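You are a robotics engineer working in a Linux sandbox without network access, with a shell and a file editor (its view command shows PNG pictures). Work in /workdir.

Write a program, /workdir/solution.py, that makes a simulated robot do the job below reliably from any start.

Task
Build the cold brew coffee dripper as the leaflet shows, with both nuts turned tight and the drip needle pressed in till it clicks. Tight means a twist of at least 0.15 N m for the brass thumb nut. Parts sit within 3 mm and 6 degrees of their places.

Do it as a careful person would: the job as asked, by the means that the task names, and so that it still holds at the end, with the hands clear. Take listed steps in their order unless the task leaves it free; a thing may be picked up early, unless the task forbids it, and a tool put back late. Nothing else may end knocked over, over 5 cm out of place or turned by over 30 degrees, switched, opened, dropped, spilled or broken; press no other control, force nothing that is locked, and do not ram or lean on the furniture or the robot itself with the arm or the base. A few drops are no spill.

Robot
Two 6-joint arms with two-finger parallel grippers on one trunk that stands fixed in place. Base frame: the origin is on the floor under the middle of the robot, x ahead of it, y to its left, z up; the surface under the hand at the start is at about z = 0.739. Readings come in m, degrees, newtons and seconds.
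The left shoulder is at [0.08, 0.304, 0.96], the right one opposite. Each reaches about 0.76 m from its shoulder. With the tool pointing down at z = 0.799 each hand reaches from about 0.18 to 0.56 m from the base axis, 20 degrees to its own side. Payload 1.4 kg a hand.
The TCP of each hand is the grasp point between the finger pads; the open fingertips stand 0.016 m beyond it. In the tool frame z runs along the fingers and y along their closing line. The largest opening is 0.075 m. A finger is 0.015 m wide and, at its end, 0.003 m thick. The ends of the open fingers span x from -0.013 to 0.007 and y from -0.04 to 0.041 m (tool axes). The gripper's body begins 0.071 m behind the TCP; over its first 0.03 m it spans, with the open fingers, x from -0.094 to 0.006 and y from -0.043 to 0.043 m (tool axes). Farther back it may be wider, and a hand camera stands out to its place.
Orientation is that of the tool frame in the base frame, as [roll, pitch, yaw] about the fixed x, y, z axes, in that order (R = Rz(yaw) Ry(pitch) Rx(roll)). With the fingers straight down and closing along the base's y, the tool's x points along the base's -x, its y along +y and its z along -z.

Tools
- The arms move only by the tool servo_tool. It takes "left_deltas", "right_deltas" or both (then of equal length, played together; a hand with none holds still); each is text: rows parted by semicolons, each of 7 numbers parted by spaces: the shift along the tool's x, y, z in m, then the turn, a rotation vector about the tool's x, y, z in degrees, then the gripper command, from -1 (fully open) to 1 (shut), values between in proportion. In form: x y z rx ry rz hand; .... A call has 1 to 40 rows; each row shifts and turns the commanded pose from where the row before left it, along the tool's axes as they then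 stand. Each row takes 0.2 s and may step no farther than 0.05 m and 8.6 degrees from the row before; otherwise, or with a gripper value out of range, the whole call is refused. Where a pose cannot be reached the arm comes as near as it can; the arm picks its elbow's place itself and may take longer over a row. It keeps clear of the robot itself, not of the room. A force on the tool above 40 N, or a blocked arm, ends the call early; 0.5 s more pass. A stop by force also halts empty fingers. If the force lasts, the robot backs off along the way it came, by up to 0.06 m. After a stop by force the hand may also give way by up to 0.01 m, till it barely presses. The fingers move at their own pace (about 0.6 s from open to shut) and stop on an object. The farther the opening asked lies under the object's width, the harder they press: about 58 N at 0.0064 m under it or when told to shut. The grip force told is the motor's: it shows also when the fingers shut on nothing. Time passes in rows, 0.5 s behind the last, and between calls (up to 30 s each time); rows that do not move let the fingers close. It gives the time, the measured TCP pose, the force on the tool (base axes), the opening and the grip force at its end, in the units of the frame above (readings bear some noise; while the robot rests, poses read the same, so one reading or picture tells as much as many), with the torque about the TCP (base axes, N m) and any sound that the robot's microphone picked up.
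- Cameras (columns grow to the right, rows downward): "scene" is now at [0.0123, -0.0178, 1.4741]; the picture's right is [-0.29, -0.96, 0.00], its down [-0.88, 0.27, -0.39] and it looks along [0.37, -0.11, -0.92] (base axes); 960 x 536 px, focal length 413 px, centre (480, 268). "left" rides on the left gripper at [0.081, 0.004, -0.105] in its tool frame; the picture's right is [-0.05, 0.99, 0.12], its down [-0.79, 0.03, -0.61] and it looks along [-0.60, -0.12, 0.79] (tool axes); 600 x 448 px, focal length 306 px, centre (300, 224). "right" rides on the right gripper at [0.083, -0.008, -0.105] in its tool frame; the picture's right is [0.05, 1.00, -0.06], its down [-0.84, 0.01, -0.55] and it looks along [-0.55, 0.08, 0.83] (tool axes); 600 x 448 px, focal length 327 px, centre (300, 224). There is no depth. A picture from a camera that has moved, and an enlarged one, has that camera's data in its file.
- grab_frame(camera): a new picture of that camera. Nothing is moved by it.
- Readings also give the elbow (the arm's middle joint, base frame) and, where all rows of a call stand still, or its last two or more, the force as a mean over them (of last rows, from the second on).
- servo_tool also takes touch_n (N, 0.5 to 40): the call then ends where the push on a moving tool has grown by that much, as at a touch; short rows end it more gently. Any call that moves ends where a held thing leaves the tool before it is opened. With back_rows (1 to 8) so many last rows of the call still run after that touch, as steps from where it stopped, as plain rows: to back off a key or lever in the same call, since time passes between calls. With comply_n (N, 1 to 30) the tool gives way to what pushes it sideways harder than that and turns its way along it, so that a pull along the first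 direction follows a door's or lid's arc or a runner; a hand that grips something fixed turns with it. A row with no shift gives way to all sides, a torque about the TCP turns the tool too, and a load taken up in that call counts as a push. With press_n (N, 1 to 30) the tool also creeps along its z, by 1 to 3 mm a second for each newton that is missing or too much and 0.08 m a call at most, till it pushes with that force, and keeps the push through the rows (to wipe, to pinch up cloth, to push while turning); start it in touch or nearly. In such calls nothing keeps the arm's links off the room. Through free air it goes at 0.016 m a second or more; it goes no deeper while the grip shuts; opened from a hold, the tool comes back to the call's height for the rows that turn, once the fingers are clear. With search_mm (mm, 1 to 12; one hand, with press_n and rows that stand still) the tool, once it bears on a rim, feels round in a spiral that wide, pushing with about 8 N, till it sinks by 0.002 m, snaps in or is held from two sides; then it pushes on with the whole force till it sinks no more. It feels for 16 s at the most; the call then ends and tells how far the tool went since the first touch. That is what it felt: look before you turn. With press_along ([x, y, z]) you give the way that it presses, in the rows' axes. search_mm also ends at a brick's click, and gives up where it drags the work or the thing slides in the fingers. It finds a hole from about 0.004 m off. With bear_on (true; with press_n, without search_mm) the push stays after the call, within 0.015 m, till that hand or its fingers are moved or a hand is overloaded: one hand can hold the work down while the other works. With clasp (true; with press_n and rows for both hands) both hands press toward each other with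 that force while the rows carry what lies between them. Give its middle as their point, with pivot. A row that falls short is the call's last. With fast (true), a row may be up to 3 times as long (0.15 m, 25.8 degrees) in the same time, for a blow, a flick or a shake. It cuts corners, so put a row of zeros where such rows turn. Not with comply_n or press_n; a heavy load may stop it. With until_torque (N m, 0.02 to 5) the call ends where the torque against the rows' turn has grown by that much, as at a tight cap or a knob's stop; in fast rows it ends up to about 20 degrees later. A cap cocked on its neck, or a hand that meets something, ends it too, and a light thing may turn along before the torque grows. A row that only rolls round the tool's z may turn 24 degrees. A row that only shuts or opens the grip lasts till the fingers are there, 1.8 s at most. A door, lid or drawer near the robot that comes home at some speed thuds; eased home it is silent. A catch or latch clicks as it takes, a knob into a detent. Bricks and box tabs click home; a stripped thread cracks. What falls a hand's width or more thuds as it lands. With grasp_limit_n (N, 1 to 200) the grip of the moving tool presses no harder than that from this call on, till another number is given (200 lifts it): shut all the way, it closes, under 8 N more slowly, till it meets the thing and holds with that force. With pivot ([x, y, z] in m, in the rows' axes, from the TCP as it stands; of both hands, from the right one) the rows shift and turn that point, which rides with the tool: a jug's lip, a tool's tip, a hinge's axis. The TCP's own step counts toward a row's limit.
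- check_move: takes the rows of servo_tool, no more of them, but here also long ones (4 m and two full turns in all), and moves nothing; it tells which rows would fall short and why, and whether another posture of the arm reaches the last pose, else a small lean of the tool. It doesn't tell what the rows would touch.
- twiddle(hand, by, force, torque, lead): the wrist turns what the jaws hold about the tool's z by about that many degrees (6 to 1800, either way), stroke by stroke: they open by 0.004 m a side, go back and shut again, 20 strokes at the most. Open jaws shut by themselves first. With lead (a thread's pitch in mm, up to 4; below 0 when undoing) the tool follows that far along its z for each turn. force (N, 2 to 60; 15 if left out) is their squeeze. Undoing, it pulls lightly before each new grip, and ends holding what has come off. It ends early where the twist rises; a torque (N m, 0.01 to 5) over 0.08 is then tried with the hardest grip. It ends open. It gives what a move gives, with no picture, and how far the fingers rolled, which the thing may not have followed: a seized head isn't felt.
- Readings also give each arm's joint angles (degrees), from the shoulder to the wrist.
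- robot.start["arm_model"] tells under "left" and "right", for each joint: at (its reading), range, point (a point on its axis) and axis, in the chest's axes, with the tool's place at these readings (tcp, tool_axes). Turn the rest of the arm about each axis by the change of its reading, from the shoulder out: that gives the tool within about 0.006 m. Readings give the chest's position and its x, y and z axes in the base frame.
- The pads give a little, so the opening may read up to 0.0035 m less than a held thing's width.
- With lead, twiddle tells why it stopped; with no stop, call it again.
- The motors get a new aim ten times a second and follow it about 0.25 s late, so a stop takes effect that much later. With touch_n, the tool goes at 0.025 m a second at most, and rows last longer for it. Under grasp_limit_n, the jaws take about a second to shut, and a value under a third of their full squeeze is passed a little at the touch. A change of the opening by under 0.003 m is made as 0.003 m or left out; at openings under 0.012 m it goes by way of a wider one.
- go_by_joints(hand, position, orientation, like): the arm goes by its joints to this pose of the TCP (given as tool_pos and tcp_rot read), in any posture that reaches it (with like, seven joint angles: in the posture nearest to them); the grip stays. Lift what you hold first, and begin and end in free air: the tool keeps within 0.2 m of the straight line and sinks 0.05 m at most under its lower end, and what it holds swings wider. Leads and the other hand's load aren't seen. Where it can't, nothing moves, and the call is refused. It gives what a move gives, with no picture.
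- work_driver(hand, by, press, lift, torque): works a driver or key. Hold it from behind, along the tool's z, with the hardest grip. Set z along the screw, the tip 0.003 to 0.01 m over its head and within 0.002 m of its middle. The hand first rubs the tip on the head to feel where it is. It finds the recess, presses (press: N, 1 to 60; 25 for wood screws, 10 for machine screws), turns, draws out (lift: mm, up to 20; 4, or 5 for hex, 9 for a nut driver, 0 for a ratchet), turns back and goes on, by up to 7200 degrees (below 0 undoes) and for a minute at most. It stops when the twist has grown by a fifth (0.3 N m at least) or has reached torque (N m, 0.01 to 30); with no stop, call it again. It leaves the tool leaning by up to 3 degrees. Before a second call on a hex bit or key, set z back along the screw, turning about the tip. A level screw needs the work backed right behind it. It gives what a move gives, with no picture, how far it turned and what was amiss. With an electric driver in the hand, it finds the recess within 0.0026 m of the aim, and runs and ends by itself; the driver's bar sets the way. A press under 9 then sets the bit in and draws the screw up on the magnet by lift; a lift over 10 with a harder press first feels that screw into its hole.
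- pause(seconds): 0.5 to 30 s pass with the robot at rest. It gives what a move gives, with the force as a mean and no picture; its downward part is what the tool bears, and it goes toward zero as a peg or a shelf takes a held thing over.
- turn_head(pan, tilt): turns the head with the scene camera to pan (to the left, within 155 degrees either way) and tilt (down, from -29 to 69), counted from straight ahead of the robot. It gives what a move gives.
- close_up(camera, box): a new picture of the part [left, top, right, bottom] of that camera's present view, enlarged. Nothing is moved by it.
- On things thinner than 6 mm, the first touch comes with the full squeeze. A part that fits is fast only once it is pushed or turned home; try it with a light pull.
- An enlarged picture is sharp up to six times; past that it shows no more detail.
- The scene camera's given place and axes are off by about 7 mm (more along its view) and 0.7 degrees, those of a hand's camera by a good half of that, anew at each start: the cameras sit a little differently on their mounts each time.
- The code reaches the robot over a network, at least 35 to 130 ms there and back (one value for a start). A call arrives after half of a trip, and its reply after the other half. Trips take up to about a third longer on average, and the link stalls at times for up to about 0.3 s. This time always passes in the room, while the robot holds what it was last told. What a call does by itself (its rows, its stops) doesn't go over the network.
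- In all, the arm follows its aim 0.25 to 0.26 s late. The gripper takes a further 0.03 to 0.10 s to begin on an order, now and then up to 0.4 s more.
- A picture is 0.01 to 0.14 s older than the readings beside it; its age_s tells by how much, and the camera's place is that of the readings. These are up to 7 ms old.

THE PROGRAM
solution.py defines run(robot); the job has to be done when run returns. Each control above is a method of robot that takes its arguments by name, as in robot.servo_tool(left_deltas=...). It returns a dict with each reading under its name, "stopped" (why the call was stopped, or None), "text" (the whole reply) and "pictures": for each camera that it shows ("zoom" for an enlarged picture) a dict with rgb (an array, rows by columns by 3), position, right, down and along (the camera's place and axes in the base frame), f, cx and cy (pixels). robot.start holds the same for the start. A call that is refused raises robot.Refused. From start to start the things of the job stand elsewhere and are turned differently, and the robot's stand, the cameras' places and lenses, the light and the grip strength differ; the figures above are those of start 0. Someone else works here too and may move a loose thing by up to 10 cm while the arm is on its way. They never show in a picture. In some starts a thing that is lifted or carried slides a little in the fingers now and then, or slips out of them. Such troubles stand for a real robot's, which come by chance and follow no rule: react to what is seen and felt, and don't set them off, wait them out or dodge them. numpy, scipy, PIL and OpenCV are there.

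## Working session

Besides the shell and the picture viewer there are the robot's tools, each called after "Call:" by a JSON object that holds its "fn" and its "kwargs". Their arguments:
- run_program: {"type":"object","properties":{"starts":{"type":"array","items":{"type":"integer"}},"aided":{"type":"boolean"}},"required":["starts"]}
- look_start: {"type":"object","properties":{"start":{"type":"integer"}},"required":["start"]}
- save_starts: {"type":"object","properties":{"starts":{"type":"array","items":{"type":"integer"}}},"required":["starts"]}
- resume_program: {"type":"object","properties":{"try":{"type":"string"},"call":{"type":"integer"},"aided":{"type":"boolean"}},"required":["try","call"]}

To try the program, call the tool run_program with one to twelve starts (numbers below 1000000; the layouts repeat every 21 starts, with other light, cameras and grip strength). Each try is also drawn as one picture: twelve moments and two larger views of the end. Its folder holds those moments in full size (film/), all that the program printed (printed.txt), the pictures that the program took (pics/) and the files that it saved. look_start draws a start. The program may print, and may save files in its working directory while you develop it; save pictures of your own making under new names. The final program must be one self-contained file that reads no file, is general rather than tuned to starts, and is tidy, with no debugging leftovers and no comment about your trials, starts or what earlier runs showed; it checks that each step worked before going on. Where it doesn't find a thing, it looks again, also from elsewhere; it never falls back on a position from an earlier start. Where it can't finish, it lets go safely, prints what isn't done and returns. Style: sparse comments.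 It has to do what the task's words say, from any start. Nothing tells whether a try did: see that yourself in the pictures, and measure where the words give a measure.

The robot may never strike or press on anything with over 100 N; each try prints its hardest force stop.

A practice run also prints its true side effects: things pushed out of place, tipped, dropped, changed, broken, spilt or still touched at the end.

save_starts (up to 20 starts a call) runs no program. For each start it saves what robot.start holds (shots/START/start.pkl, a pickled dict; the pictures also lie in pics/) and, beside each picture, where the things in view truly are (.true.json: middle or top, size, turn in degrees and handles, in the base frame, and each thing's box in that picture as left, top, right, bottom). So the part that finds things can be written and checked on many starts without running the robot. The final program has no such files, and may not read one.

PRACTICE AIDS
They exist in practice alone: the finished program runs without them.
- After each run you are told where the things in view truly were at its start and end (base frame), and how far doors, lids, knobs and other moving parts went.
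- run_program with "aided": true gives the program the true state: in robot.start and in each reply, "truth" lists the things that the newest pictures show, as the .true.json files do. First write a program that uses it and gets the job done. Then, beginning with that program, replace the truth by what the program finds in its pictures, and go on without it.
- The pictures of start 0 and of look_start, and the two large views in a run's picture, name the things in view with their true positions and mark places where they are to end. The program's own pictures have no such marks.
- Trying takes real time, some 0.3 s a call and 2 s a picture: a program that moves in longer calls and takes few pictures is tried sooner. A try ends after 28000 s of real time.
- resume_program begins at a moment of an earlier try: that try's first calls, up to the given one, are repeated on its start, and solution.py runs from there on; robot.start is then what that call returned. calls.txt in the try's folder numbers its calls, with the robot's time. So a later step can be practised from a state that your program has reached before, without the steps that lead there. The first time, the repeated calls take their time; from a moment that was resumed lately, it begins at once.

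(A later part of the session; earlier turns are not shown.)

```bash
cd /workdir && cat src/d_fit.py src/e_world.py
```

```text
from c_body import *


# ---------------------------------------------------------------- fitting shapes to pictures

OPPONENT = np.array([[0.3, 0.5, 0.2], [0.9, -0.9, 0.0], [0.35, 0.35, -0.7]], np.float32)


def sample(image, uv):
    uv = uv.astype(np.float32)
    return cv2.remap(image, uv[..., 0], uv[..., 1], cv2.INTER_LINEAR, borderMode=cv2.BORDER_REPLICATE)


def edge_strength(slope, light):
    contrast = (slope / (0.8 + 0.012 * light)) ** 2
    return contrast / (1 + contrast)


class Picture:
    def __init__(self, data, camera=None):
        self.camera = camera
        self.rgb = np.asarray(data['rgb'], np.uint8)
        self.f = float(data['f'])
        self.centre = np.array([data['cx'], data['cy']]) - 0.5
        self.size = np.array(self.rgb.shape[1::-1])
        U, _, V = np.linalg.svd(np.c_[data['right'], data['down'], data['along']])
        self.told = frame(data['position'], U @ V)

    def project(self, P):
        return self.centre + self.f * P[..., :2] / np.maximum(P[..., 2:], 1e-4)

    def ray(self, uv):
        xy = (np.asarray(uv, float) - self.centre) / self.f
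        return np.concatenate([xy, np.ones(xy.shape[:-1] + (1,))], -1)

    def shows(self, P, border=3):
        uv = self.project(P)
        return (P[..., 2] > 0.01) & np.all((uv > border) & (uv < self.size - 1 - border), -1)

    @cached_property
    def tones(self):
        return cv2.GaussianBlur(cv2.transform(self.rgb.astype(np.float32), OPPONENT), (0, 0), 0.6)

    @cached_property
    def hues(self):
        """Logarithms of brightness, redness and blueness at half size."""
        small = cv2.pyrDown(self.rgb).astype(np.float32)
        return cv2.transform(np.log(small + 8), np.array([[1 / 3, 1 / 3, 1 / 3], [1, -1, 0], [0, -1, 1]]))

    @cached_property
    def pyramid(self):
        """Edge strength in eight directions, max-pooled to five resolutions."""
        gx = cv2.Sobel(self.tones, -1, 1, 0, scale=0.125)
        gy = cv2.Sobel(self.tones, -1, 0, 1, scale=0.125)
        add = np.ones((1, 3))
        a = cv2.GaussianBlur(cv2.transform(gx * gx - gy * gy, add), (0, 0), 1.0)
        b = cv2.GaussianBlur(cv2.transform(2 * gx * gy, add), (0, 0), 1.0)
        power, angle = cv2.cartToPolar(a, b)
        crest = power / (cv2.dilate(power, np.ones((3, 3))) + 1e-6)
        strength = edge_strength(0.7 * np.sqrt(power), cv2.blur(self.tones[..., 0], (7, 7))) * crest
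        layers, levels = [], []
        for k in range(8):
            off = np.abs(np.abs(angle - np.float32(k * np.pi / 4)) - np.float32(np.pi))
            layers.append((255 * strength * np.clip((off - 2.1) / 0.5, 0, 1)).astype(np.uint8))
        for _ in range(5):
            levels.append(np.array([cv2.GaussianBlur(m, (3, 3), 0.7) for m in layers]))
            layers = [cv2.dilate(m, np.ones((3, 3)))[::2, ::2] for m in layers]
        return levels

    def strength(self, uv, normal, level):
        """Edge strength, from 0 to 1, across the normals at these pixels."""
        maps = self.pyramid[level]
        way = np.round(np.arctan2(normal[..., 1], normal[..., 0]) * 8 / np.pi).astype(int) % 8
        cell = (uv / 2 ** level + 0.5).astype(np.int32)
        u, v = np.clip(cell[..., 0], 0, maps.shape[2] - 1), np.clip(cell[..., 1], 0, maps.shape[1] - 1)
        return maps[way, v, u] * np.float32(1 / 255)

    def crossings(self, uv, normal, reach):
        """Offsets and strengths of the edges that cross each normal."""
        steps = np.arange(-reach - 2, reach + 3)
        line = uv[:, None] + steps[:, None] * normal[:, None]
        along = normal[:, None, ::-1] * (1, -1)
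        tones = sum(sample(self.tones, line + k * along) for k in (-3, -1.5, 0, 1.5, 3)) / 5
        slope = np.linalg.norm(tones[:, 2:] - tones[:, :-2], axis=2) / 2
        left, mid, right = slope[:, :-2], slope[:, 1:-1], slope[:, 2:]
        peak = (mid > left) & (mid >= right)
        fine = np.where(peak, 0.5 * (right - left) / (np.abs(2 * mid - left - right) + 1e-6), 0)
        return steps[2:-2] + fine, edge_strength(mid, tones[:, 2:-2, 0]) * peak


def stitch(whole, tiles):
    """One picture out of enlarged parts of the whole view, with that view's exposure."""
    f = tiles[0]['f']
    corners = [-f / t['f'] * np.array([t['cx'], t['cy']]) for t in tiles]
    origin = np.min(corners, 0)
    ends = [c - origin + f / t['f'] * np.array(t['rgb'].shape[1::-1]) for t, c in zip(tiles, corners)]
    rgb = np.zeros((*np.max(ends, 0).astype(int)[::-1], 3), np.uint8)
    for t, corner in zip(tiles, corners):
        part, shrink = np.asarray(t['rgb'], np.uint8), whole['f'] / t['f']
        u, v = np.maximum(corner * whole['f'] / f + (whole['cx'], whole['cy']), 0).round().astype(int)
        same = whole['rgb'][v:v + round(part.shape[0] * shrink), u:u + round(part.shape[1] * shrink)]
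        part = cv2.transform(part, np.diag(same.mean((0, 1)) / part.mean((0, 1))))
        cv2.warpAffine(part, np.c_[f / t['f'] * np.eye(2), corner - origin], rgb.shape[1::-1],
                       rgb, cv2.INTER_CUBIC, cv2.BORDER_TRANSPARENT)
    return dict(tiles[0], rgb=rgb, cx=-origin[0], cy=-origin[1])


def unhidden(P, blockers):
    """Which points the camera sees past the blockers, each a shape and the transform from the camera into it."""
    seen = np.ones(len(P), bool)
    for shape, back in blockers:
        if seen.any():
            seen[seen] = ~shape.hides(apply(back, P[seen]), back[:3, 3])
    return seen


class Trace:
    """The visible edge points of one shape in one picture."""

    def __init__(self, picture, view, index, shape, A, blockers):
        self.picture, self.view, self.index = picture, view, index
        edges = shape.edges(np.linalg.inv(A)[:3, 3])
        edges = edges[picture.shows(apply(A, edges[:, :3]))]
        self.edges = edges[unhidden(apply(A, edges[:, :3]), blockers)]
        self.points = np.c_[self.edges[:, :3], np.ones(len(self.edges))]
        self.support = np.zeros(len(self.edges))

    def place(self, A, slopes):
        P = self.points @ A[:3].T
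        self.depth = np.maximum(P[:, 2], 0.01)
        self.uv = self.picture.project(P)
        along = unit(self.picture.project(P + 1e-4 * self.edges[:, 3:] @ A[:3, :3].T) - self.uv)
        self.normal = along[:, ::-1] * (1, -1)
        dP = np.einsum('kij,nj->nik', slopes[:, :3], self.points)
        z = self.depth[:, None, None]
        self.motion = self.picture.f * (dP[:, :2] - P[:, :2, None] * dP[:, 2:] / z) / z
        self.across = np.einsum('ni,nik->nk', self.normal, self.motion)


class Fit:
    """Finds the parameters, each of unit variance about zero, that lay shapes' edges on those of pictures.

    views holds each picture with its blockers; model(x) gives for each the shapes' transforms into its camera.
    """

    def __init__(self, views, shapes, model, count):
        self.views, self.shapes, self.model, self.x = views, shapes, model, np.zeros(count)
        self.information = np.eye(count)
        self.slopes = (np.array([model(0.01 * e) for e in np.eye(count)]) - model(self.x)) * 100
        self.retrace()

    def retrace(self):
        self.traces = []
        for v, ((picture, blockers), places) in enumerate(zip(self.views, self.model(self.x))):
            blockers = list(zip(self.shapes, np.linalg.inv(places))) + blockers
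            traces = [Trace(picture, v, k, shape, places[k], blockers) for k, shape in enumerate(self.shapes)]
            self.traces += [t for t in traces if len(t.edges) > 3]
        self.place()

    def place(self):
        places = self.model(self.x)
        for t in self.traces:
            t.place(places[t.view, t.index], self.slopes[:, t.view, t.index])

    def search(self, rng, swarm=700):
        """Coarse-to-fine random search within the prior."""
        if not self.traces:
            return self
        thin = max(1, sum(len(t.uv) for t in self.traces) // 500)
        picks = [slice(None, None, min(thin, 1 + len(t.uv) // 60)) for t in self.traces]
        across = np.vstack([t.across[k] for t, k in zip(self.traces, picks)])
        gain, axes = np.linalg.eigh(across.T @ across / len(across))
        if gain.sum() < 1.5:
            return self
        top = int(np.clip(np.ceil(np.log2(np.sqrt(gain.sum()) / 3 + 1e-3)), 0, 4))
        X = 1.3 * rng.standard_normal((2 * swarm, len(self.x)))
        X[0] = self.x
        X = self.x + (X - self.x) @ (axes * (gain > 0.05)) @ axes.T
        for level in np.repeat(np.arange(top, -1, -1), 2):
            score = -0.004 * len(across) * np.sum(X ** 2, 1)
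            moves = (X - self.x).astype(np.float32)
            for t, k in zip(self.traces, picks):
                uv = np.tensordot(moves, t.motion[k].astype(np.float32), (1, 2)) + t.uv[k].astype(np.float32)
                score += t.picture.strength(uv, t.normal[k], level).sum(1)
            best = X[np.argsort(-score)[:swarm // 14]]
            spread = 0.7 * (gain > 0.05) / np.sqrt(1 + np.maximum(gain, 0) / 4.0 ** level)
            X = np.repeat(best, 13, 0)
            X = np.vstack([best, X + (rng.standard_normal(X.shape) * spread) @ axes.T])
        self.x = best[0]
        self.retrace()
        return self

    def refine(self, widths=(2.5, 1.8, 1.2, 0.9, 0.8)):
        """Gauss-Newton steps toward softly assigned edges, with a shrinking tolerance in pixels."""
        for width in widths:
            found = [t.picture.crossings(t.uv, t.normal, int(3 * width + 2)) for t in self.traces]
            step = np.zeros(len(self.x))
            for _ in range(4):
                H, g = np.eye(len(self.x)), -self.x
                for t, (offset, strength) in zip(self.traces, found):
                    miss = offset - (t.across @ step)[:, None]
                    near = strength * np.exp(-0.5 * (miss / width) ** 2)
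                    total = near.sum(1) + 1e-9
                    aim = (near * offset).sum(1) / total
                    weight = total / (total + 0.25) / (1.0 + (0.4 * MM * t.picture.f / t.depth) ** 2)
                    H = H + t.across.T @ (weight[:, None] * t.across)
                    g = g + t.across.T @ (weight * aim)
                    t.support = (strength * np.exp(-0.5 * (miss / 1.2) ** 2)).max(1)
                step = np.linalg.solve(H, g)
            self.x, self.information = self.x + step, H
            self.place()
        return self

    def support(self, index=None, view=None):
        """How much of the visible outline lies on edges, and how many points that is of."""
        parts = [t.support for t in self.traces if index in (None, t.index) and view in (None, t.view)]
        if not parts:
            return 0.0, 0
        points = np.concatenate(parts)
        return float(points.mean()), len(points)
from d_fit import *


# ---------------------------------------------------------------- what is believed about the robot and the things

def spread(aside, up, tilt, turn):
    """Standard deviations of a pose, from mm and degrees."""
    return np.array([aside * MM, aside * MM, up * MM, tilt * DEG, tilt * DEG, turn * DEG])


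class Belief:
    """One Gaussian over everything that is known only roughly."""

    def __init__(self):
        self.x, self.P = np.zeros(0), np.zeros((0, 0))

    def add(self, sigma, mean=0.0):
        k = len(self.x) + np.arange(len(sigma))
        self.x, self.P = np.r_[self.x, np.full(len(k), mean)], np.pad(self.P, (0, len(k)))
        self.loosen(k, sigma)
        return k

    def loosen(self, k, sigma):
        self.P[k, k] += np.square(sigma)

    def fade(self, k, sigma, keep=0.0):
        self.x[k] *= keep
        self.P[k] *= keep
        self.P[:, k] *= keep
        self.loosen(k, np.sqrt(1 - keep ** 2) * sigma)

    def factor(self, k):
        """L such that x + L z, with z of unit variance, has the right spread in the entries k."""
        k = k[np.diag(self.P)[k] > 1e-14]
        sigma = np.sqrt(np.diag(self.P)[k])
        gain, axes = np.linalg.eigh(self.P[np.ix_(k, k)] / np.outer(sigma, sigma))
        live = gain > 1e-8
        return self.P[:, k] / sigma @ axes[:, live] / np.sqrt(gain[live])

    def update(self, L, z, covariance):
        self.x = self.x + L @ z
        P = self.P - L @ (np.eye(len(z)) - covariance) @ L.T
        self.P = (P + P.T) / 2


class Limb:
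    """An arm's readings and how its true pose differs from them."""

    PLAY = np.array([0.12, 0.15, 0.15, 0.3, 0.3, 0.3]) * DEG

    def __init__(self, belief, name, start):
        self.belief, self.name = belief, name
        self.offsets = belief.add(np.array([1.5, 1.5, 1.5, 3, 3, 3]) * DEG)
        self.sag = belief.add(np.array([0, 2, 2, 4, 4, 0]) * DEG)
        self.play = belief.add(self.PLAY)
        self.entries = np.r_[self.offsets, self.sag, self.play]
        self.q = None
        self.take_readings(start)
        self.mount = inv(self.read) @ Picture(start['pictures'][name]).told

    def take_readings(self, reply):
        roll, pitch, yaw = np.radians(reply[self.name + '_tcp_rot'])
        self.read = frame(reply[self.name + '_tool_pos'], rz(yaw) @ ry(pitch) @ rx(roll))
        self.gap = float(reply[self.name + '_finger_gap'])
        q = inverse(self.name, self.read)
        if self.q is not None:
            self.belief.fade(self.play, self.PLAY, np.exp(-np.abs(q - self.q).sum() / 2.5))
        self.q, self.levers = q, self.levers_at(q)

    def levers_at(self, q):
        T, points, axes = chain(self.name, q)
        arm = apply(T, (-0.044, 0, -0.11)) - points
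        return axes[:, 1] * arm[:, 0] - axes[:, 0] * arm[:, 1]

    def error(self, levers, x):
        return x[self.offsets] + x[self.play] + x[self.sag] * levers

    def angles(self, x=None):
        return self.q + self.error(self.levers, self.belief.x if x is None else x)

    def pose(self, x=None):
        return forward(self.name, self.angles(x))

    def angles_to_read(self, q):
        return q - self.error(self.levers_at(q), self.belief.x)

    def leeway(self, q):
        return np.minimum(leeway(q - self.belief.x[self.offsets]), leeway(q) + 2 * DEG)

    def way(self, a, b):
        return norm((a - b) * (0.4, 0.35, 0.3, 0.15, 0.15, 0.1))

    def subdivide(self, path, step, turn):
        """Postures along a joint path, at most this far apart at the tool."""
        postures = [path[:1]]
        for a, b in zip(path, path[1:]):
            T = forward(self.name, np.linspace(a, b, 9))
            strides = np.max([gap_between(A, B) for A, B in zip(T, T[1:])], 0) / (step, turn)
            postures.append(np.linspace(a, b, 2 + int(8 * strides.max()))[1:])
        return np.vstack(postures)

    def balls(self, q=None, gap=None, load=np.zeros((0, 4))):
        T, points, axes = chain(self.name, self.angles() if q is None else q)
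        gap = self.gap if gap is None else gap
        carried = np.vstack([hand_balls(round(gap / MM)), self.camera_balls, load])
        return np.concatenate([moved_balls(T, carried), link_balls(points, axes)], -2)

    @cached_property
    def camera_balls(self):
        return camera_balls(self.mount)

    def blockers(self, own_camera):
        T = self.pose()
        shapes = [(FINGERS[side], T @ frame((0, side * self.gap / 2, 0))) for side in FINGERS] + [(CARRIAGE, T)]
        if not own_camera:
            shapes.append((Shape(Balls(self.balls()[len(hand_balls(0)) - 5:] + (0, 0, 0, 0.004))), np.eye(4)))
        return shapes


class Thing:
    """Lies on the table, rests on another thing or is held by an arm; local is None while it is lost."""

    def __init__(self, world, kind):
        self.world, self.kind, self.shape = world, kind, SHAPES[kind]
        self.own = world.belief.add(np.zeros(6))
        self.parent = self.local = None
        self.pivot = np.eye(4)
        self.seated = False

    def put(self, parent, local, sigma, pivot=np.eye(4)):
        """On another thing, local is given at nominal size. The spread applies about the pivot."""
        self.parent, self.local, self.pivot = parent, local, pivot
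        self.world.belief.fade(self.own, sigma)

    def lay(self, T, sigma):
        """Has it lie by itself at this pose; the spread applies in level axes."""
        self.put(None, raised(T, -self.world.table), sigma, frame(R=T[:3, :3].T))

    def loosen(self, sigma):
        self.world.belief.loosen(self.own, sigma)

    def pose(self, x=None):
        x = self.world.belief.x if x is None else x
        local = self.local
        if isinstance(self.parent, Thing):
            local = frame(local[:3, 3] * x[SCALE], local[:3, :3])
        under = self.parent.pose(x) if self.parent else frame((0, 0, x[TABLE]))
        return under @ local @ self.pivot @ twist(x[self.own]) @ inv(self.pivot)

    def place(self, x=None):
        """Like pose, with the size in it."""
        return self.pose(x) @ scaled(self.world.size_of(self.kind, x))

    @property
    def entries(self):
        return np.r_[self.own, self.parent.entries if self.parent else TABLE]

    @property
    def position(self):
        return self.pose()[:3, 3]

    @property
    def middle(self):
        return apply(self.place(), self.shape.middle)

    @property
    def corners(self):
        return apply(self.place(), self.shape.corners)

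    @property
    def held(self):
        return isinstance(self.parent, Limb)


SCALE, TABLE = 0, 1
KINDS = ['base', 'cup', 'beaker', 'funnel', 'long', 'long', 'shelf', 'shelf', 'amber', 'filter', 'dish', 'short',
         'short', 'nut', 'nut', 'flask', 'needle', 'lid', 'rack', 'rest', 'leaflet']
FITTINGS = ('rack', 'rest', 'leaflet')
TRUNK = Shape(Solid([(x, y, z) for x in (-200, 155) for y in (-400, 400) for z in (0, 905)]))
JITTER = spread(0.15, 0.3, 0.01, 0.05)


class World:
    def __init__(self, start, limb=Limb):
        self.belief = Belief()
        self.belief.add([0.05], 1.0)
        self.belief.add([0.008], 0.741)
        self.mounts = {'scene': self.belief.add(spread(4.5, 10, 0.45, 0.45))}
        self.mounts.update({name: self.belief.add(spread(2.5, 5.6, 0.25, 0.25)) for name in SIDE})
        self.arms = {name: limb(self.belief, name, start) for name in SIDE}
        self.things = [Thing(self, kind) for kind in KINDS]
        self.rng = np.random.default_rng(0)
        self.table_edges = None

    def inside_table(self, P):
        return -np.max(P[..., :2] @ self.table_edges[:, :2].T + self.table_edges[:, 2], -1)

    @property
    def scale(self):
        return self.belief.x[SCALE]

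    @property
    def table(self):
        return self.belief.x[TABLE]

    def size_of(self, kind, x=None):
        return 1.0 if kind in ('leaflet', 'rest') else (self.belief.x if x is None else x)[SCALE]

    def all(self, *kinds):
        return [t for t in self.things if t.kind in kinds]

    def one(self, kind):
        return self.all(kind)[0]

    def known(self, but=()):
        return [t for t in self.things if t.local is not None and t not in but]

    def camera(self, picture, x=None):
        x = self.belief.x if x is None else x
        T = picture.told @ twist(x[self.mounts[picture.camera]])
        arm = self.arms.get(picture.camera)
        return arm.pose(x) @ inv(arm.read) @ T if arm else T

    def blockers(self, picture, but=()):
        shapes = [(t.shape, t.place()) for t in self.known(but)]
        for arm in self.arms.values():
            shapes += arm.blockers(arm.name == picture.camera)
        C = self.camera(picture)
        return [(shape, np.linalg.inv(A) @ C) for shape, A in shapes]

    def fit(self, pictures, things):
        """Fits the things to the pictures; the belief stays as it is till the fit is accepted."""
        cameras = [p.camera for p in pictures]
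        entries = [[SCALE]] + [t.entries for t in things] + [self.mounts[c] for c in cameras]
        entries += [self.arms[c].entries for c in cameras if c in self.arms]
        L = self.belief.factor(np.unique(np.concatenate(entries)))
        mean, count = self.belief.x.copy(), L.shape[1]

        def model(z):
            x = mean + L @ z[:count]
            places = np.array([t.place(x) for t in things]) @ scaled(1 + 0.003 * z[count])
            jitters = z[count + 1:].reshape(-1, 6) * JITTER
            return np.array([inv(self.camera(p, x) @ twist(j)) @ places for p, j in zip(pictures, jitters)])

        views = [(p, self.blockers(p, things)) for p in pictures]
        fit = Fit(views, [t.shape for t in things], model, count + 1 + 6 * len(pictures))
        fit.factor = L
        return fit.search(self.rng).refine()

    def outcome(self, fit):
        return self.belief.x + fit.factor @ fit.x[:fit.factor.shape[1]]

    def accept(self, fit):
        count = fit.factor.shape[1]
        self.belief.update(fit.factor, fit.x[:count], np.linalg.inv(fit.information)[:count, :count])

    def fit_fingers(self, picture):
        """Finds how a hand's camera sits from the fingers in its picture."""
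        arm, mount = self.arms[picture.camera], self.mounts[picture.camera]
        L, mean = self.belief.factor(mount), self.belief.x.copy()

        def model(z):
            seat = inv(arm.read) @ picture.told @ twist((mean + L @ z[:6])[mount])
            return np.array([[inv(seat @ twist(z[6:] * spread(0.3, 0.3, 0.1, 0.1)))]])

        fits = [Fit([(picture, [])], [finger_outline(arm.name, arm.gap)], model, 12).search(self.rng).refine((3, 2, 1.5, 1))
                for _ in range(2)]
        fit = max(fits, key=Fit.support)
        fit.factor = L
        if fit.support()[0] > 0.6:
            self.accept(fit)
            arm.mount = inv(arm.read) @ picture.told @ twist(self.belief.x[mount])
            return True
        return False
```

```bash
cd /workdir && cat src/f_find.py src/g_plan.py
```

```text
from e_world import *


# ---------------------------------------------------------------- finding things

WORK_AREA = np.array([(0.16, -0.85), (0.86, 0.85)])
SYMMETRY = {'base': np.pi, 'shelf': np.pi, 'rack': np.pi, 'rest': np.pi, 'long': np.pi / 2, 'short': np.pi / 2,
            'leaflet': 2 * np.pi}
# Brightness, redness and blueness, as logarithms, and how far they stray.
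WALNUT = ((4.13, 0.36, -0.42), (0.33, 0.07, 0.14))
BRASS = ((4.5, 0.33, -0.88), (0.33, 0.1, 0.25))
PINE = ((4.75, 0.2, -0.31), (0.4, 0.07, 0.11))
HUES = {
    'base': ((4.23, 0.0, 0.01), (0.25, 0.06, 0.08)), 'dish': ((3.75, 0.03, -0.02), (0.45, 0.09, 0.1)),
    'cup': ((4.3, 0.28, -0.39), (0.6, 0.08, 0.14)), 'beaker': ((4.97, 0.03, -0.2), (0.22, 0.055, 0.08)),
    'funnel': ((4.95, 0.04, -0.06), (0.5, 0.06, 0.08)), 'filter': ((4.88, 0.04, -0.05), (0.28, 0.06, 0.08)),
    'amber': ((4.53, 0.44, -0.64), (0.26, 0.12, 0.33)), 'flask': ((4.75, -0.1, 0.01), (0.24, 0.1, 0.12)),
    'shelf': ((4.36, 0.31, -0.32), (0.22, 0.07, 0.11)), 'lid': ((4.38, 0.32, -0.29), (0.26, 0.07, 0.11)),
    'leaflet': ((5.2, 0.05, -0.08), (0.35, 0.06, 0.08)),
    'long': WALNUT, 'short': WALNUT, 'nut': BRASS, 'needle': BRASS, 'rack': PINE, 'rest': PINE,
}
TABLE_HUE, TABLE_STRAY = (5.07, 0.155, -0.27), (0.25, 0.03, 0.05)
# The share of the table's departure from its usual colour that is due to light and camera.
CAST = (0.7, 0.55, 0.35)
# Where parts are stored, and how high their foot is over the table there.
STORED = {'long': ('rack', 5 * MM), 'short': ('rack', 18 * MM), 'needle': ('rack', 4 * MM), 'shelf': ('rest', 15.3 * MM)}
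SEARCH_ORDER = ('base', 'leaflet', 'shelf', 'long', 'short', 'rack', 'rest', 'needle', 'lid', 'dish', 'cup', 'funnel',
                'amber', 'flask', 'filter', 'nut', 'beaker')
CLARITY = {'beaker': 0.75, 'amber': 0.8, 'flask': 0.8}
LEAST_MARK = {'beaker': 0.85, 'flask': 0.88, 'amber': 0.9, 'rest': 0.7, 'rack': 0.85, 'leaflet': 0.9}


def grid_over(area, step):
    x, y = np.meshgrid(*[np.arange(a, b + step / 2, step) for a, b in np.transpose(area)])
    return np.c_[x.ravel(), y.ravel(), np.zeros(x.size)]


def around(p, reach):
    return np.array([p[:2] - reach, p[:2] + reach])


def evenly(rows, count):
    return rows[np.linspace(0, len(rows) - 1, min(count, len(rows))).astype(int)]


def turns(stance, period, step):
    return [frame(R=rz(a)) @ stance for a in np.linspace(0, period, int(np.ceil(period / step)), endpoint=False)]


class Finder:
    """Searches one picture for things on the table."""

    def __init__(self, world, picture):
        self.world, self.picture, self.maps, self.lenient = world, picture, {}, False
        if world.table_edges is None:
            self.find_table()
        ground = self.table_hues()
        self.bare = self.density(picture.hues - ground, (0, 0, 0), TABLE_STRAY)
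        glare = np.clip((ground[..., :1] - 5.25) / 0.15, 0, 1) * np.float32((0, 1, 1))
        self.hues = picture.hues - np.float32(CAST) * (1 - glare) * (ground - np.float32(TABLE_HUE))

    def find_table(self):
        """Its sides and far edge are the straight lines across which the picture darkens most."""
        back, found = inv(self.world.camera(self.picture)), []
        for yaw in np.arange(-14, 14.1, 0.5) * DEG:
            total, edges = 0.0, []
            for turn, stretch in ((np.pi / 2, (-0.7, -0.3)), (-np.pi / 2, (0.3, 0.7)), (0, (-0.5, 0.5))):
                out, far = heading(yaw + turn), np.arange(0.35 if turn else 0.65, 1.1, 0.004)
                P = far[:, None, None] * out + np.linspace(*stretch, 40)[:, None] * np.cross(UP, out) + UP * self.world.table
                light = self.lookup(self.picture.hues, apply(back, P))[..., 0]
                drop = np.clip(light[:-3] - light[3:], -0.6, 0.6).mean(1)
                total += drop.max()
                edges.append((*out[:2], -far[np.argmax(drop) + 1]))
            found.append((total, edges))
        self.world.table_edges = np.array(max(found)[1])

    def table_hues(self):
        """The table's own colour, which changes smoothly over the picture."""
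        world, picture = self.world, self.picture
        hues = cv2.resize(picture.hues, (96, 48), interpolation=cv2.INTER_AREA)
        u, v = np.meshgrid(np.arange(96) + 0.5, np.arange(48) + 0.5)
        rays, C = picture.ray(np.c_[u.ravel() / 96, v.ravel() / 48] * picture.size), world.camera(picture)
        P = rays * ((world.table - C[2, 3]) / np.minimum(rays @ C[2, :3], -1e-3))[:, None]
        spots = apply(C, P)
        free = (world.inside_table(spots) > 0.015) & (spots[:, 0] > 0.2) & unhidden(P, world.blockers(picture))
        free = free.reshape(48, 96) | (free.sum() < 30)
        middle = smooth = np.median(hues[free], 0)
        for wide in (2.0, 1.0, 0.6):
            weight = free * np.exp(-0.5 * np.sum(((hues - smooth) / TABLE_STRAY / wide) ** 2, 2))
            blurred = cv2.GaussianBlur(np.dstack([(hues - middle) * weight[..., None], weight]), (0, 0), 6)
            smooth = middle + blurred[..., :3] / (blurred[..., 3:] + 1e-4)
        return cv2.resize(smooth.astype(np.float32), picture.hues.shape[1::-1])

    def lookup(self, image, P):
        cell = (self.picture.project(P) / 2 + 0.5).astype(np.int32)
        return image[np.clip(cell[..., 1], 0, image.shape[0] - 1), np.clip(cell[..., 0], 0, image.shape[1] - 1)]

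    @staticmethod
    def density(hues, hue, stray):
        off = cv2.transform(hues, np.c_[np.eye(3), -np.array(hue)] / np.array(stray)[:, None])
        return np.exp(cv2.transform(off * off, np.full((1, 3), -0.5)))

    def likeness(self, kind):
        if kind not in self.maps:
            own = self.density(self.hues, *HUES[kind])
            self.maps[kind] = own / (own + 3 * self.bare + 0.03)
        return self.maps[kind]

    def uncovered(self, thing):
        """Where in the picture no other known thing and no arm lies."""
        world, picture = self.world, self.picture
        back, free = inv(world.camera(picture)), np.ones(picture.hues.shape[:2], np.uint8)
        for other in world.known([thing]):
            for piece in other.shape.pieces if other.kind != STORED.get(thing.kind, '-')[0] else ():
                corners = apply(back @ other.place(), piece.corners)
                if corners[:, 2].min() > 0.02:
                    hull = cv2.convexHull((picture.project(corners) / 2).round().astype(np.int32))
                    cv2.polylines(cv2.fillConvexPoly(free, hull, 0), [hull], True, 0, 2)
        for ball in moved_balls(back, np.vstack([arm.balls() for arm in world.arms.values()])):
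            if ball[2] > 2.5 * ball[3]:
                cv2.circle(free, (picture.project(ball[:3]) / 2).astype(int).tolist(), int(0.6 * picture.f * ball[3] / ball[2]), 0, -1)
        return free.astype(bool)

    def candidates(self, thing, stances, area, step):
        """Poses at which colours and edges roughly agree with the thing, the best first."""
        world, picture, shape = self.world, self.picture, thing.shape
        C = world.camera(picture)
        back, size = inv(C), scaled(world.size_of(thing.kind))
        likeness = (self.likeness(thing.kind) - 0.25 * (HUES[thing.kind] is not PINE)) * self.free
        spots = grid_over(area, step) + UP * world.table
        spots = spots[world.inside_table(spots) > -0.01]
        probes = evenly(shape.middle + 0.85 * (shape.skin - shape.middle), 24)
        seen = apply(back, spots).astype(np.float32)
        rows = []
        for s, stance in enumerate(stances):
            offsets = (apply(stance @ size, probes) @ back[:3, :3].T).astype(np.float32)
            k = np.flatnonzero(picture.shows(seen + back[:3, :3] @ stance[:3, 3]))
            k = k[self.lookup(likeness, seen[k, None] + offsets[2::4]).mean(1) > 0]
            tint = self.lookup(likeness, seen[k, None] + offsets).mean(1)
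            rows.append(np.c_[k, np.full(len(k), s), tint][tint > 0.02])
        rows = np.vstack(rows)
        rows = rows[np.argsort(-rows[:, 2])[:12000]]
        k, s = rows[:, :2].astype(int).T
        cells = np.unique(np.c_[s, np.round(spots[k, :2] / 0.12)], axis=0, return_inverse=True)[1].ravel()
        scores = 0.3 * rows[:, 2]
        for cell in np.unique(cells):
            members = np.flatnonzero(cells == cell)
            stance, at = stances[s[members[0]]] @ size, seen[k[members]]
            eye = apply(np.linalg.inv(shifted(stance, spots[k[members]].mean(0))), C[:3, 3])
            edges = evenly(shape.edges(eye), 170)
            edges = edges[~shape.hides(edges[:, :3], eye)]
            offsets = apply(stance, edges[:, :3]) @ back[:3, :3].T
            P = at.mean(0) + offsets
            along = picture.project(P + 1e-4 * edges[:, 3:] @ (back @ stance)[:3, :3].T) - picture.project(P)
            level = int(np.clip(np.round(np.log2(0.6 * step * picture.f / at[0, 2])), 0, 4))
            P = at[:, None] + offsets.astype(np.float32)
            strength = picture.strength(picture.project(P), along[:, ::-1] * (1, -1), level) - 0.2
            scores[members] += np.sum(strength * picture.shows(P) * self.lookup(self.free, P), 1) / max(len(edges), 1)
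        middles = spots[k] + np.array([apply(T @ size, shape.middle) for T in stances])[s]
        while len(scores) and scores.max() > 0:
            best = np.argmax(scores)
            yield shifted(stances[s[best]], spots[k[best]])
            scores[np.linalg.norm(middles - middles[best], axis=1) < max(2.5 * step, min(0.6 * shape.radius, 0.018))] = -1

    def upright(self, kind, stored=False):
        stance = frame(UP * STORED[kind][1] * self.world.size_of(STORED[kind][0])) if stored else frame()
        if kind == 'leaflet':
            return [frame(R=rz(a)) for a in np.arange(-30, 31, 3) * DEG]
        return turns(stance, SYMMETRY[kind], 7 * MM / (SHAPES[kind].radius + 0.015)) if kind in SYMMETRY else [stance]

    def rate(self, thing, T, sigma):
        """Lays the thing there and fits it. Its mark counts edges and colour where nothing else explains them."""
        world = self.world
        thing.lay(T, sigma)
        fit = world.fit([self.picture], [thing])
        A = fit.model(fit.x)[0, 0]
        support = np.concatenate([[]] + [t.support[self.lookup(self.free, apply(A, t.edges[:, :3]))] for t in fit.traces])
        P = apply(A, thing.shape.middle + 0.9 * (evenly(thing.shape.skin, 150) - thing.shape.middle))
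        shown = self.picture.shows(P) & self.lookup(self.free, P)
        tint = 0.6 if HUES[thing.kind] is PINE else self.lookup(self.likeness(thing.kind), P[shown]).sum() / (shown.sum() + 1)
        fit.marks = support.sum() / (len(support) + 1e-9), shown.mean(), tint  # DEV
        mark = support.sum() / (len(support) + 6) + 0.5 * min(tint, 0.7) - 0.6 * max(0, 0.45 - shown.mean())
        return mark, fit, T, sigma

    def find(self, thing, stances, area=WORK_AREA, step=4 * MM):
        """Lays the thing where the picture shows it best, or has it lost."""
        sigma = spread(0.6 * step / MM, 0.1, 2 * (thing.kind == 'needle'), 4 * (len(stances) > 1))
        thing.local, self.free = None, self.uncovered(thing)
        rated, least = [(0.0, None, None, None)], LEAST_MARK.get(thing.kind, 1.0) - 0.12 * self.lenient
        for k, T in zip(range(10 if self.lenient else 4), self.candidates(thing, stances, area, step)):
            rated.append(self.rate(thing, T, sigma))
            if thing.kind == 'shelf':
                mark, *tilted = self.rate(thing, T, sigma + spread(2, 3, 6, 0))
                rated.append((mark - 0.04, *tilted))
            if k and max(r[0] for r in rated) > least + 0.1:
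                break
        mark, fit, T, sigma = max(rated, key=lambda r: r[0])
        note('find', thing.kind, *['%.2f (%.2f %.2f %.2f) %s' % (m, *f.marks, (P[:2, 3] * 1000).round()) for m, f, P, _ in rated[1:]])  # DEV
        thing.marks = (mark, *fit.marks) if fit else (0, 0, 0, 0)  # DEV
        if mark < least:
            thing.local = None
            return False
        thing.lay(T, sigma)
        if thing.kind in FITTINGS:
            T = self.world.camera(self.picture) @ fit.model(fit.x)[0, 0]
            thing.lay(frame((*T[:2, 3], self.world.table), rz(yaw_of(T))), spread(2, 0, 0, 1))
        else:
            self.world.accept(fit)
        return True

    def find_leaflet(self):
        return self.find(self.world.one('leaflet'), self.upright('leaflet'), step=10 * MM)

    def find_base(self):
        """The base also tells the size of all parts."""
        world, base = self.world, self.world.one('base')
        return self.find(base, self.upright('base'), step=8 * MM) and world.accept(world.fit([self.picture], [base])) is None

    def find_rack(self):
        world, rack = self.world, self.world.one('rack')
        posts = [t for t in world.all('long', 'short') if t.local is not None and t.position[2] > world.table + 2 * MM]
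        if len(posts) < 2:
            return False
        spots = np.array([t.position for t in posts]) * (1, 1, 0)
        way = np.linalg.svd(spots - spots.mean(0))[2][0]
        stances = [frame(R=rz(np.arctan2(way[1], way[0]) + a * DEG)) for a in (-1, 1)]
        return self.find(rack, stances, around(spots.mean(0), 0.05))

    def find_rest(self):
        shelves = [t for t in self.world.all('shelf') if t.local is not None and t.position[2] > self.world.table + 5 * MM]
        if not shelves:
            return False
        area = around(np.mean([t.position for t in shelves], 0), 0.09)
        return self.find(self.world.one('rest'), self.upright('rest'), area)

    def find_upright(self, thing):
        kind, rack = thing.kind, self.world.one('rack')
        if kind in ('base', *FITTINGS):
            return getattr(self, 'find_' + kind)()
        if kind == 'needle':
            return rack.local is not None and self.find(thing, self.upright(kind, True), around(rack.position, 0.12), 2 * MM)
        if kind == 'shelf' and self.lenient:
            askew = [frame(UP * 0.011, rx(a * DEG)) for a in (-18, 0, 18)]
            return self.find(thing, [T for stance in askew for T in turns(stance, np.pi, 5 * DEG)], step=6 * MM)
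        return any(self.find(thing, self.upright(kind, stored)) for stored in dict.fromkeys([kind in STORED, False]))

    def find_lost(self, lenient):
        self.lenient = lenient
        for thing in sorted(self.world.things, key=lambda t: SEARCH_ORDER.index(t.kind)):
            if thing.local is None:
                self.find_upright(thing)
from f_find import *


# ---------------------------------------------------------------- planning

# Width of each part where it is held, and the heights over its foot that suit the fingertips, in mm.
GRIPS = {'cup': (60, (15, 23)), 'beaker': (52, (55, 72)), 'funnel': (56, (10, 15)), 'long': (22, (100, 120)),
         'shelf': (13.5, (2.5,)), 'amber': (54, (36, 52)), 'filter': (12, (39, 43)), 'dish': (56, (7, 11)),
         'short': (22, (42, 58)), 'nut': (24.4, (3.5, 6)), 'flask': (60, (42, 62)), 'needle': (12.6, (82,)),
         'lid': (60, (7, 10)), 'base': (31.5, (18.5,))}
WALL_PINCH = {'shelf': 29.25, 'base': 46.25}
# The leaflet's steps, in mm: the part, its place along the base, the height of its foot over the base's foot, how far
# over that it first passes another part, where the snug fit begins, and the earlier steps whose parts take it.
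Step = namedtuple('Step', 'kind x z entry snug on')
STEPS = [Step(*row) for row in (
    ('cup', 0, 17, 9, 9, ()), ('beaker', 0, 21, 28, 28, (0,)), ('funnel', 0, 97.7, 8, 8, (1,)),
    ('long', -SPAN, 13, 13, 13, ()), ('long', SPAN, 13, 13, 13, ()), ('shelf', 0, 146, 22, 22, (3, 4)),
    ('amber', 0, 128, 28, 28, (5,)), ('filter', 0, 132, 59, 30, (6,)), ('dish', 0, 184.7, 6, 6, (6,)),
    ('short', -SPAN, 156, 12, 12, (3,)), ('short', SPAN, 156, 12, 12, (4,)), ('shelf', 0, 226, 20, 9, (9, 10)),
    ('nut', -SPAN, 236, 10, 10, (9,)), ('nut', SPAN, 236, 10, 10, (10,)), ('flask', 0, 214, 22, 22, (11,)),
    ('needle', 0, 216, 75, 14, (14,)), ('lid', 0, 284.6, 32, 6, (14,)))]


def styles(kind, size):
    """Ways to hold a part, as tool poses in its frame, and what each costs."""
    found = []
    for lean in np.array([0, 8, 16, 24, 31, 37, 43, 48, 53, 58, 64, 70]) * DEG:
        tips = frame(R=tool_axes(0, lean)) @ frame((np.interp(lean, (0, 40 * DEG), (2.5 * MM, -2 * MM)), 0, -0.016))
        for k, height in enumerate(GRIPS[kind][1]):
            cost = ((lean - 10 * DEG) / (45 * DEG)) ** 2 + 0.3 * k
            if kind in WALL_PINCH:
                found += [(frame(R=rz(a * DEG)) @ shifted(tips, np.array([0, side * WALL_PINCH[kind], height]) * MM * size),
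                           cost + abs(a) / 40) for side in (-1, 1) for a in ((-14, 0, 14) if kind == 'shelf' else (0,))]
            else:
                found.append((raised(tips, height * MM * size), cost))
    return [np.array(column) for column in zip(*found)]


class Room:
    """What an arm can run into, as things stand now or at the poses given for them."""

    def __init__(self, world, arm, but=(), poses=None, alone=False):
        self.world, self.arm = world, arm
        poses = {t: t.pose() for t in world.known() if not t.held} | (poses or {})
        self.items = [(t.shape, T, world.size_of(t.kind)) for t, T in poses.items() if t not in but and T is not None]
        self.items.append((TRUNK, np.eye(4), 1.0))
        for other in () if alone else set(world.arms.values()) - {arm}:
            balls = other.balls()[FINGER_BALLS - 12:] + (0, 0, 0, 0.02)
            self.items.append((Shape(Balls(np.vstack([balls, (*other.pose()[:3, 3], 0.06)]))), np.eye(4), 1.0))

    def only(self, thing, T):
        room = copy(self)
        room.items = [(thing.shape, T, self.world.size_of(thing.kind))]
        return room

    def gaps(self, balls, far=0.04):
        """Distance from each ball to the nearest thing."""
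        flat = balls.reshape(-1, 4)
        P, r = flat[:, :3], flat[:, 3]
        nearest = np.full(len(P), far)
        low, high = P.min(0, initial=9) - 0.05 - far, P.max(0, initial=-9) + 0.05 + far
        for shape, T, size in self.items:
            middle, half = apply(T, shape.middle * size), np.abs(T[:3, :3]) @ (shape.high - shape.middle) * size
            if np.all(middle + half > low) and np.all(middle - half < high):
                k = np.flatnonzero(P[:, 2] - r - nearest < middle[2] + half[2])
                k = k[np.max(np.abs(P[k] - middle) - half, 1) < r[k] + nearest[k]]
                if len(k):
                    nearest[k] = np.minimum(nearest[k], shape.distance(apply(inv(T), P[k]) / size) * size - r[k])
        return nearest.reshape(balls.shape[:-1])

    def clearance(self, q, gap, load=np.zeros((0, 4))):
        """The least room round the arm in each posture; the fingers may come nearer the table than the rest."""
        balls = self.arm.balls(q, gap, load)
        over_table = balls[..., 2] - balls[..., 3] - self.world.table
        over_table[..., :FINGER_BALLS] *= 6
        room = np.minimum(self.gaps(balls), over_table)
        room[..., FINGER_BALLS:] -= 3 * MM
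        room[..., -LINK_BALLS:] -= 5 * MM
        return room.min(-1)

    def passable(self, path, gap, load, margin, ends):
        """Whether the joint path keeps the margin, which shrinks toward ends that lie closer to things."""
        q = self.arm.subdivide(path, 0.012, 4 * DEG)
        at = forward(self.arm.name, q)[:, :3, 3]
        for end, clearance in ends:
            way = np.linalg.norm(at - forward(self.arm.name, end)[:3, 3], axis=1) + 0.05 * np.abs(q - end).max(1)
            margin = np.minimum(margin, clearance - 1.5 * MM + 0.15 * way)
        return bool(np.all(self.clearance(q, gap, load) > margin))

    def route(self, start, goal, gap, load):
        """Postures that lead from start to goal, or None."""
        arm, rng = self.arm, self.world.rng
        ends = [(q, float(self.clearance(q, gap, load))) for q in (start, goal)]
        for margin, count in ((0.025, 60), (0.015, 150), (0.007, 300)):
            def free(*path):
                return self.passable(path, gap, load, margin, ends)

            if free(start, goal):
                return [start, goal]
            share = np.clip(rng.uniform(-0.4, 1.4, (6 * count, 1)), 0, 1)
            T = forward(arm.name, start + share * (goal - start))
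            out = unit((T[:, :3, 3] - shoulder(arm.name)) * (1, 1, 0))
            bold = rng.uniform(0.1, 1, (len(T), 1))
            shift = UP * rng.uniform(0, 0.25, (len(T), 1)) - out * rng.uniform(0, 0.15, (len(T), 1)) + rng.normal(0, 0.04, (len(T), 3))
            via = inverse(arm.name, shifted(T, bold * shift))
            via[:, 3] = np.minimum(via[:, 3], JOINT_HIGH[3] - 9 * DEG)
            via = via[arm.leeway(via) > 2 * DEG]
            via = via[self.clearance(via, gap, load) > margin][:count]
            via = sorted(via, key=lambda q: arm.way(start, q) + arm.way(q, goal))
            firsts, lasts = [], []
            for q in via:
                first, last = free(start, q), free(q, goal)
                if first and last:
                    return [start, q, goal]
                firsts, lasts = firsts + [q] * first, lasts + [q] * last
                for a, b in [(q, b) for b in lasts[-4:] if first] + [(a, q) for a in firsts[-4:] if last]:
                    if free(a, b):
                        return [start, a, b, goal]
        return None


# The tool's pose at the part, the part's pose, the open hand's pose clear of it, the opening and the lift that frees it.
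Grasp = namedtuple('Grasp', 'arm tool part clear opening rise')


class Grasps:
    """For each way to hold a thing, the best side from which an arm takes or leaves it at one pose."""

    def __init__(self, room, thing, T, rise, taking, holds=None):
        arm, size, kind = room.arm, room.world.size_of(thing.kind), thing.kind
        holds, cost = styles(kind, size) if holds is None else (holds, np.zeros(len(holds)))
        width = GRIPS[kind][0] * MM * size
        opening = min(OPEN, width + (0.016 if taking else 0.008))
        if kind in SYMMETRY:
            sides = np.arange(0, 6.2, SYMMETRY[kind])
        elif 25 * DEG < tilt_of(T) < 155 * DEG:
            sides = np.arctan2(T[2, 1], T[2, 0]) + np.array([0, np.pi])
        else:
            sides = bearing(arm.name, T[:3, 3]) - yaw_of(T) + np.arange(0, 6.2, 15 * DEG)
        parts = T @ frame(R=rz(sides))
        tools = parts @ holds[:, None]
        total = np.repeat(cost[:, None], len(sides), 1)
        total[np.abs(tools[..., 2, 1]) > 0.55] = np.inf
        itself = room.only(thing, T)

        def toll(poses, gap, live, loaded=False):
            """What it costs to be there, for the worst of the poses."""
            tolls = np.where(live, 0.0, np.inf)
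            for pose in poses:
                q = inverse(arm.name, pose)
                leeway = arm.leeway(q)
                tolls[leeway < 2 * DEG] = np.inf
                k = np.isfinite(tolls)
                clear = room.clearance(q[k], gap)
                if not loaded:
                    clear = np.minimum(clear, 6 * itself.gaps(arm.balls(q[k], gap), 0.006).min(-1, initial=1))
                tight = np.where(clear > 1 * MM, 4 * np.exp(-np.abs(clear) / 0.005), np.inf) + 3 * np.exp(-leeway[k] / (5 * DEG))
                tolls[k] = np.maximum(tolls[k], tight + (q[k, 4] / 1.1) ** 2 + (q[k, 5] / 2.5) ** 2)
            return tolls

        total += toll([tools], opening, np.isfinite(total))
        total += 0.5 * toll([raised(tools, rise), raised(tools, rise / 2)], width, np.isfinite(total), True)
        tips = tools[..., :3, 3] + 0.016 * tools[..., :3, 2]
        over = (apply(T, thing.shape.corners * size)[:, 2].max() - tips[..., 2:]) + max(0.022, 0.6 * rise * (kind == 'filter'))
        back = -tools[..., :3, 2]
        beside = (thing.shape.radius * size + 0.03) / (np.linalg.norm(back[..., :2], axis=-1, keepdims=True) + 1e-6)
        ways = np.array([back * np.minimum(over / np.maximum(back[..., 2:], 0.1), beside), UP * over])
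        tolls = np.array([toll([shifted(tools, way * t) for t in (1, 0.6, 0.3)], opening, np.isfinite(total)) for way in ways])
        total += 0.5 * tolls.min(0)
        self.cost = total.min(1)
        self.best = [Grasp(arm, tools[k, s], parts[s], shifted(tools[k, s], ways[np.argmin(tolls[:, k, s]), k, s]), opening, rise)
                     for k, s in enumerate(total.argmin(1))]
```

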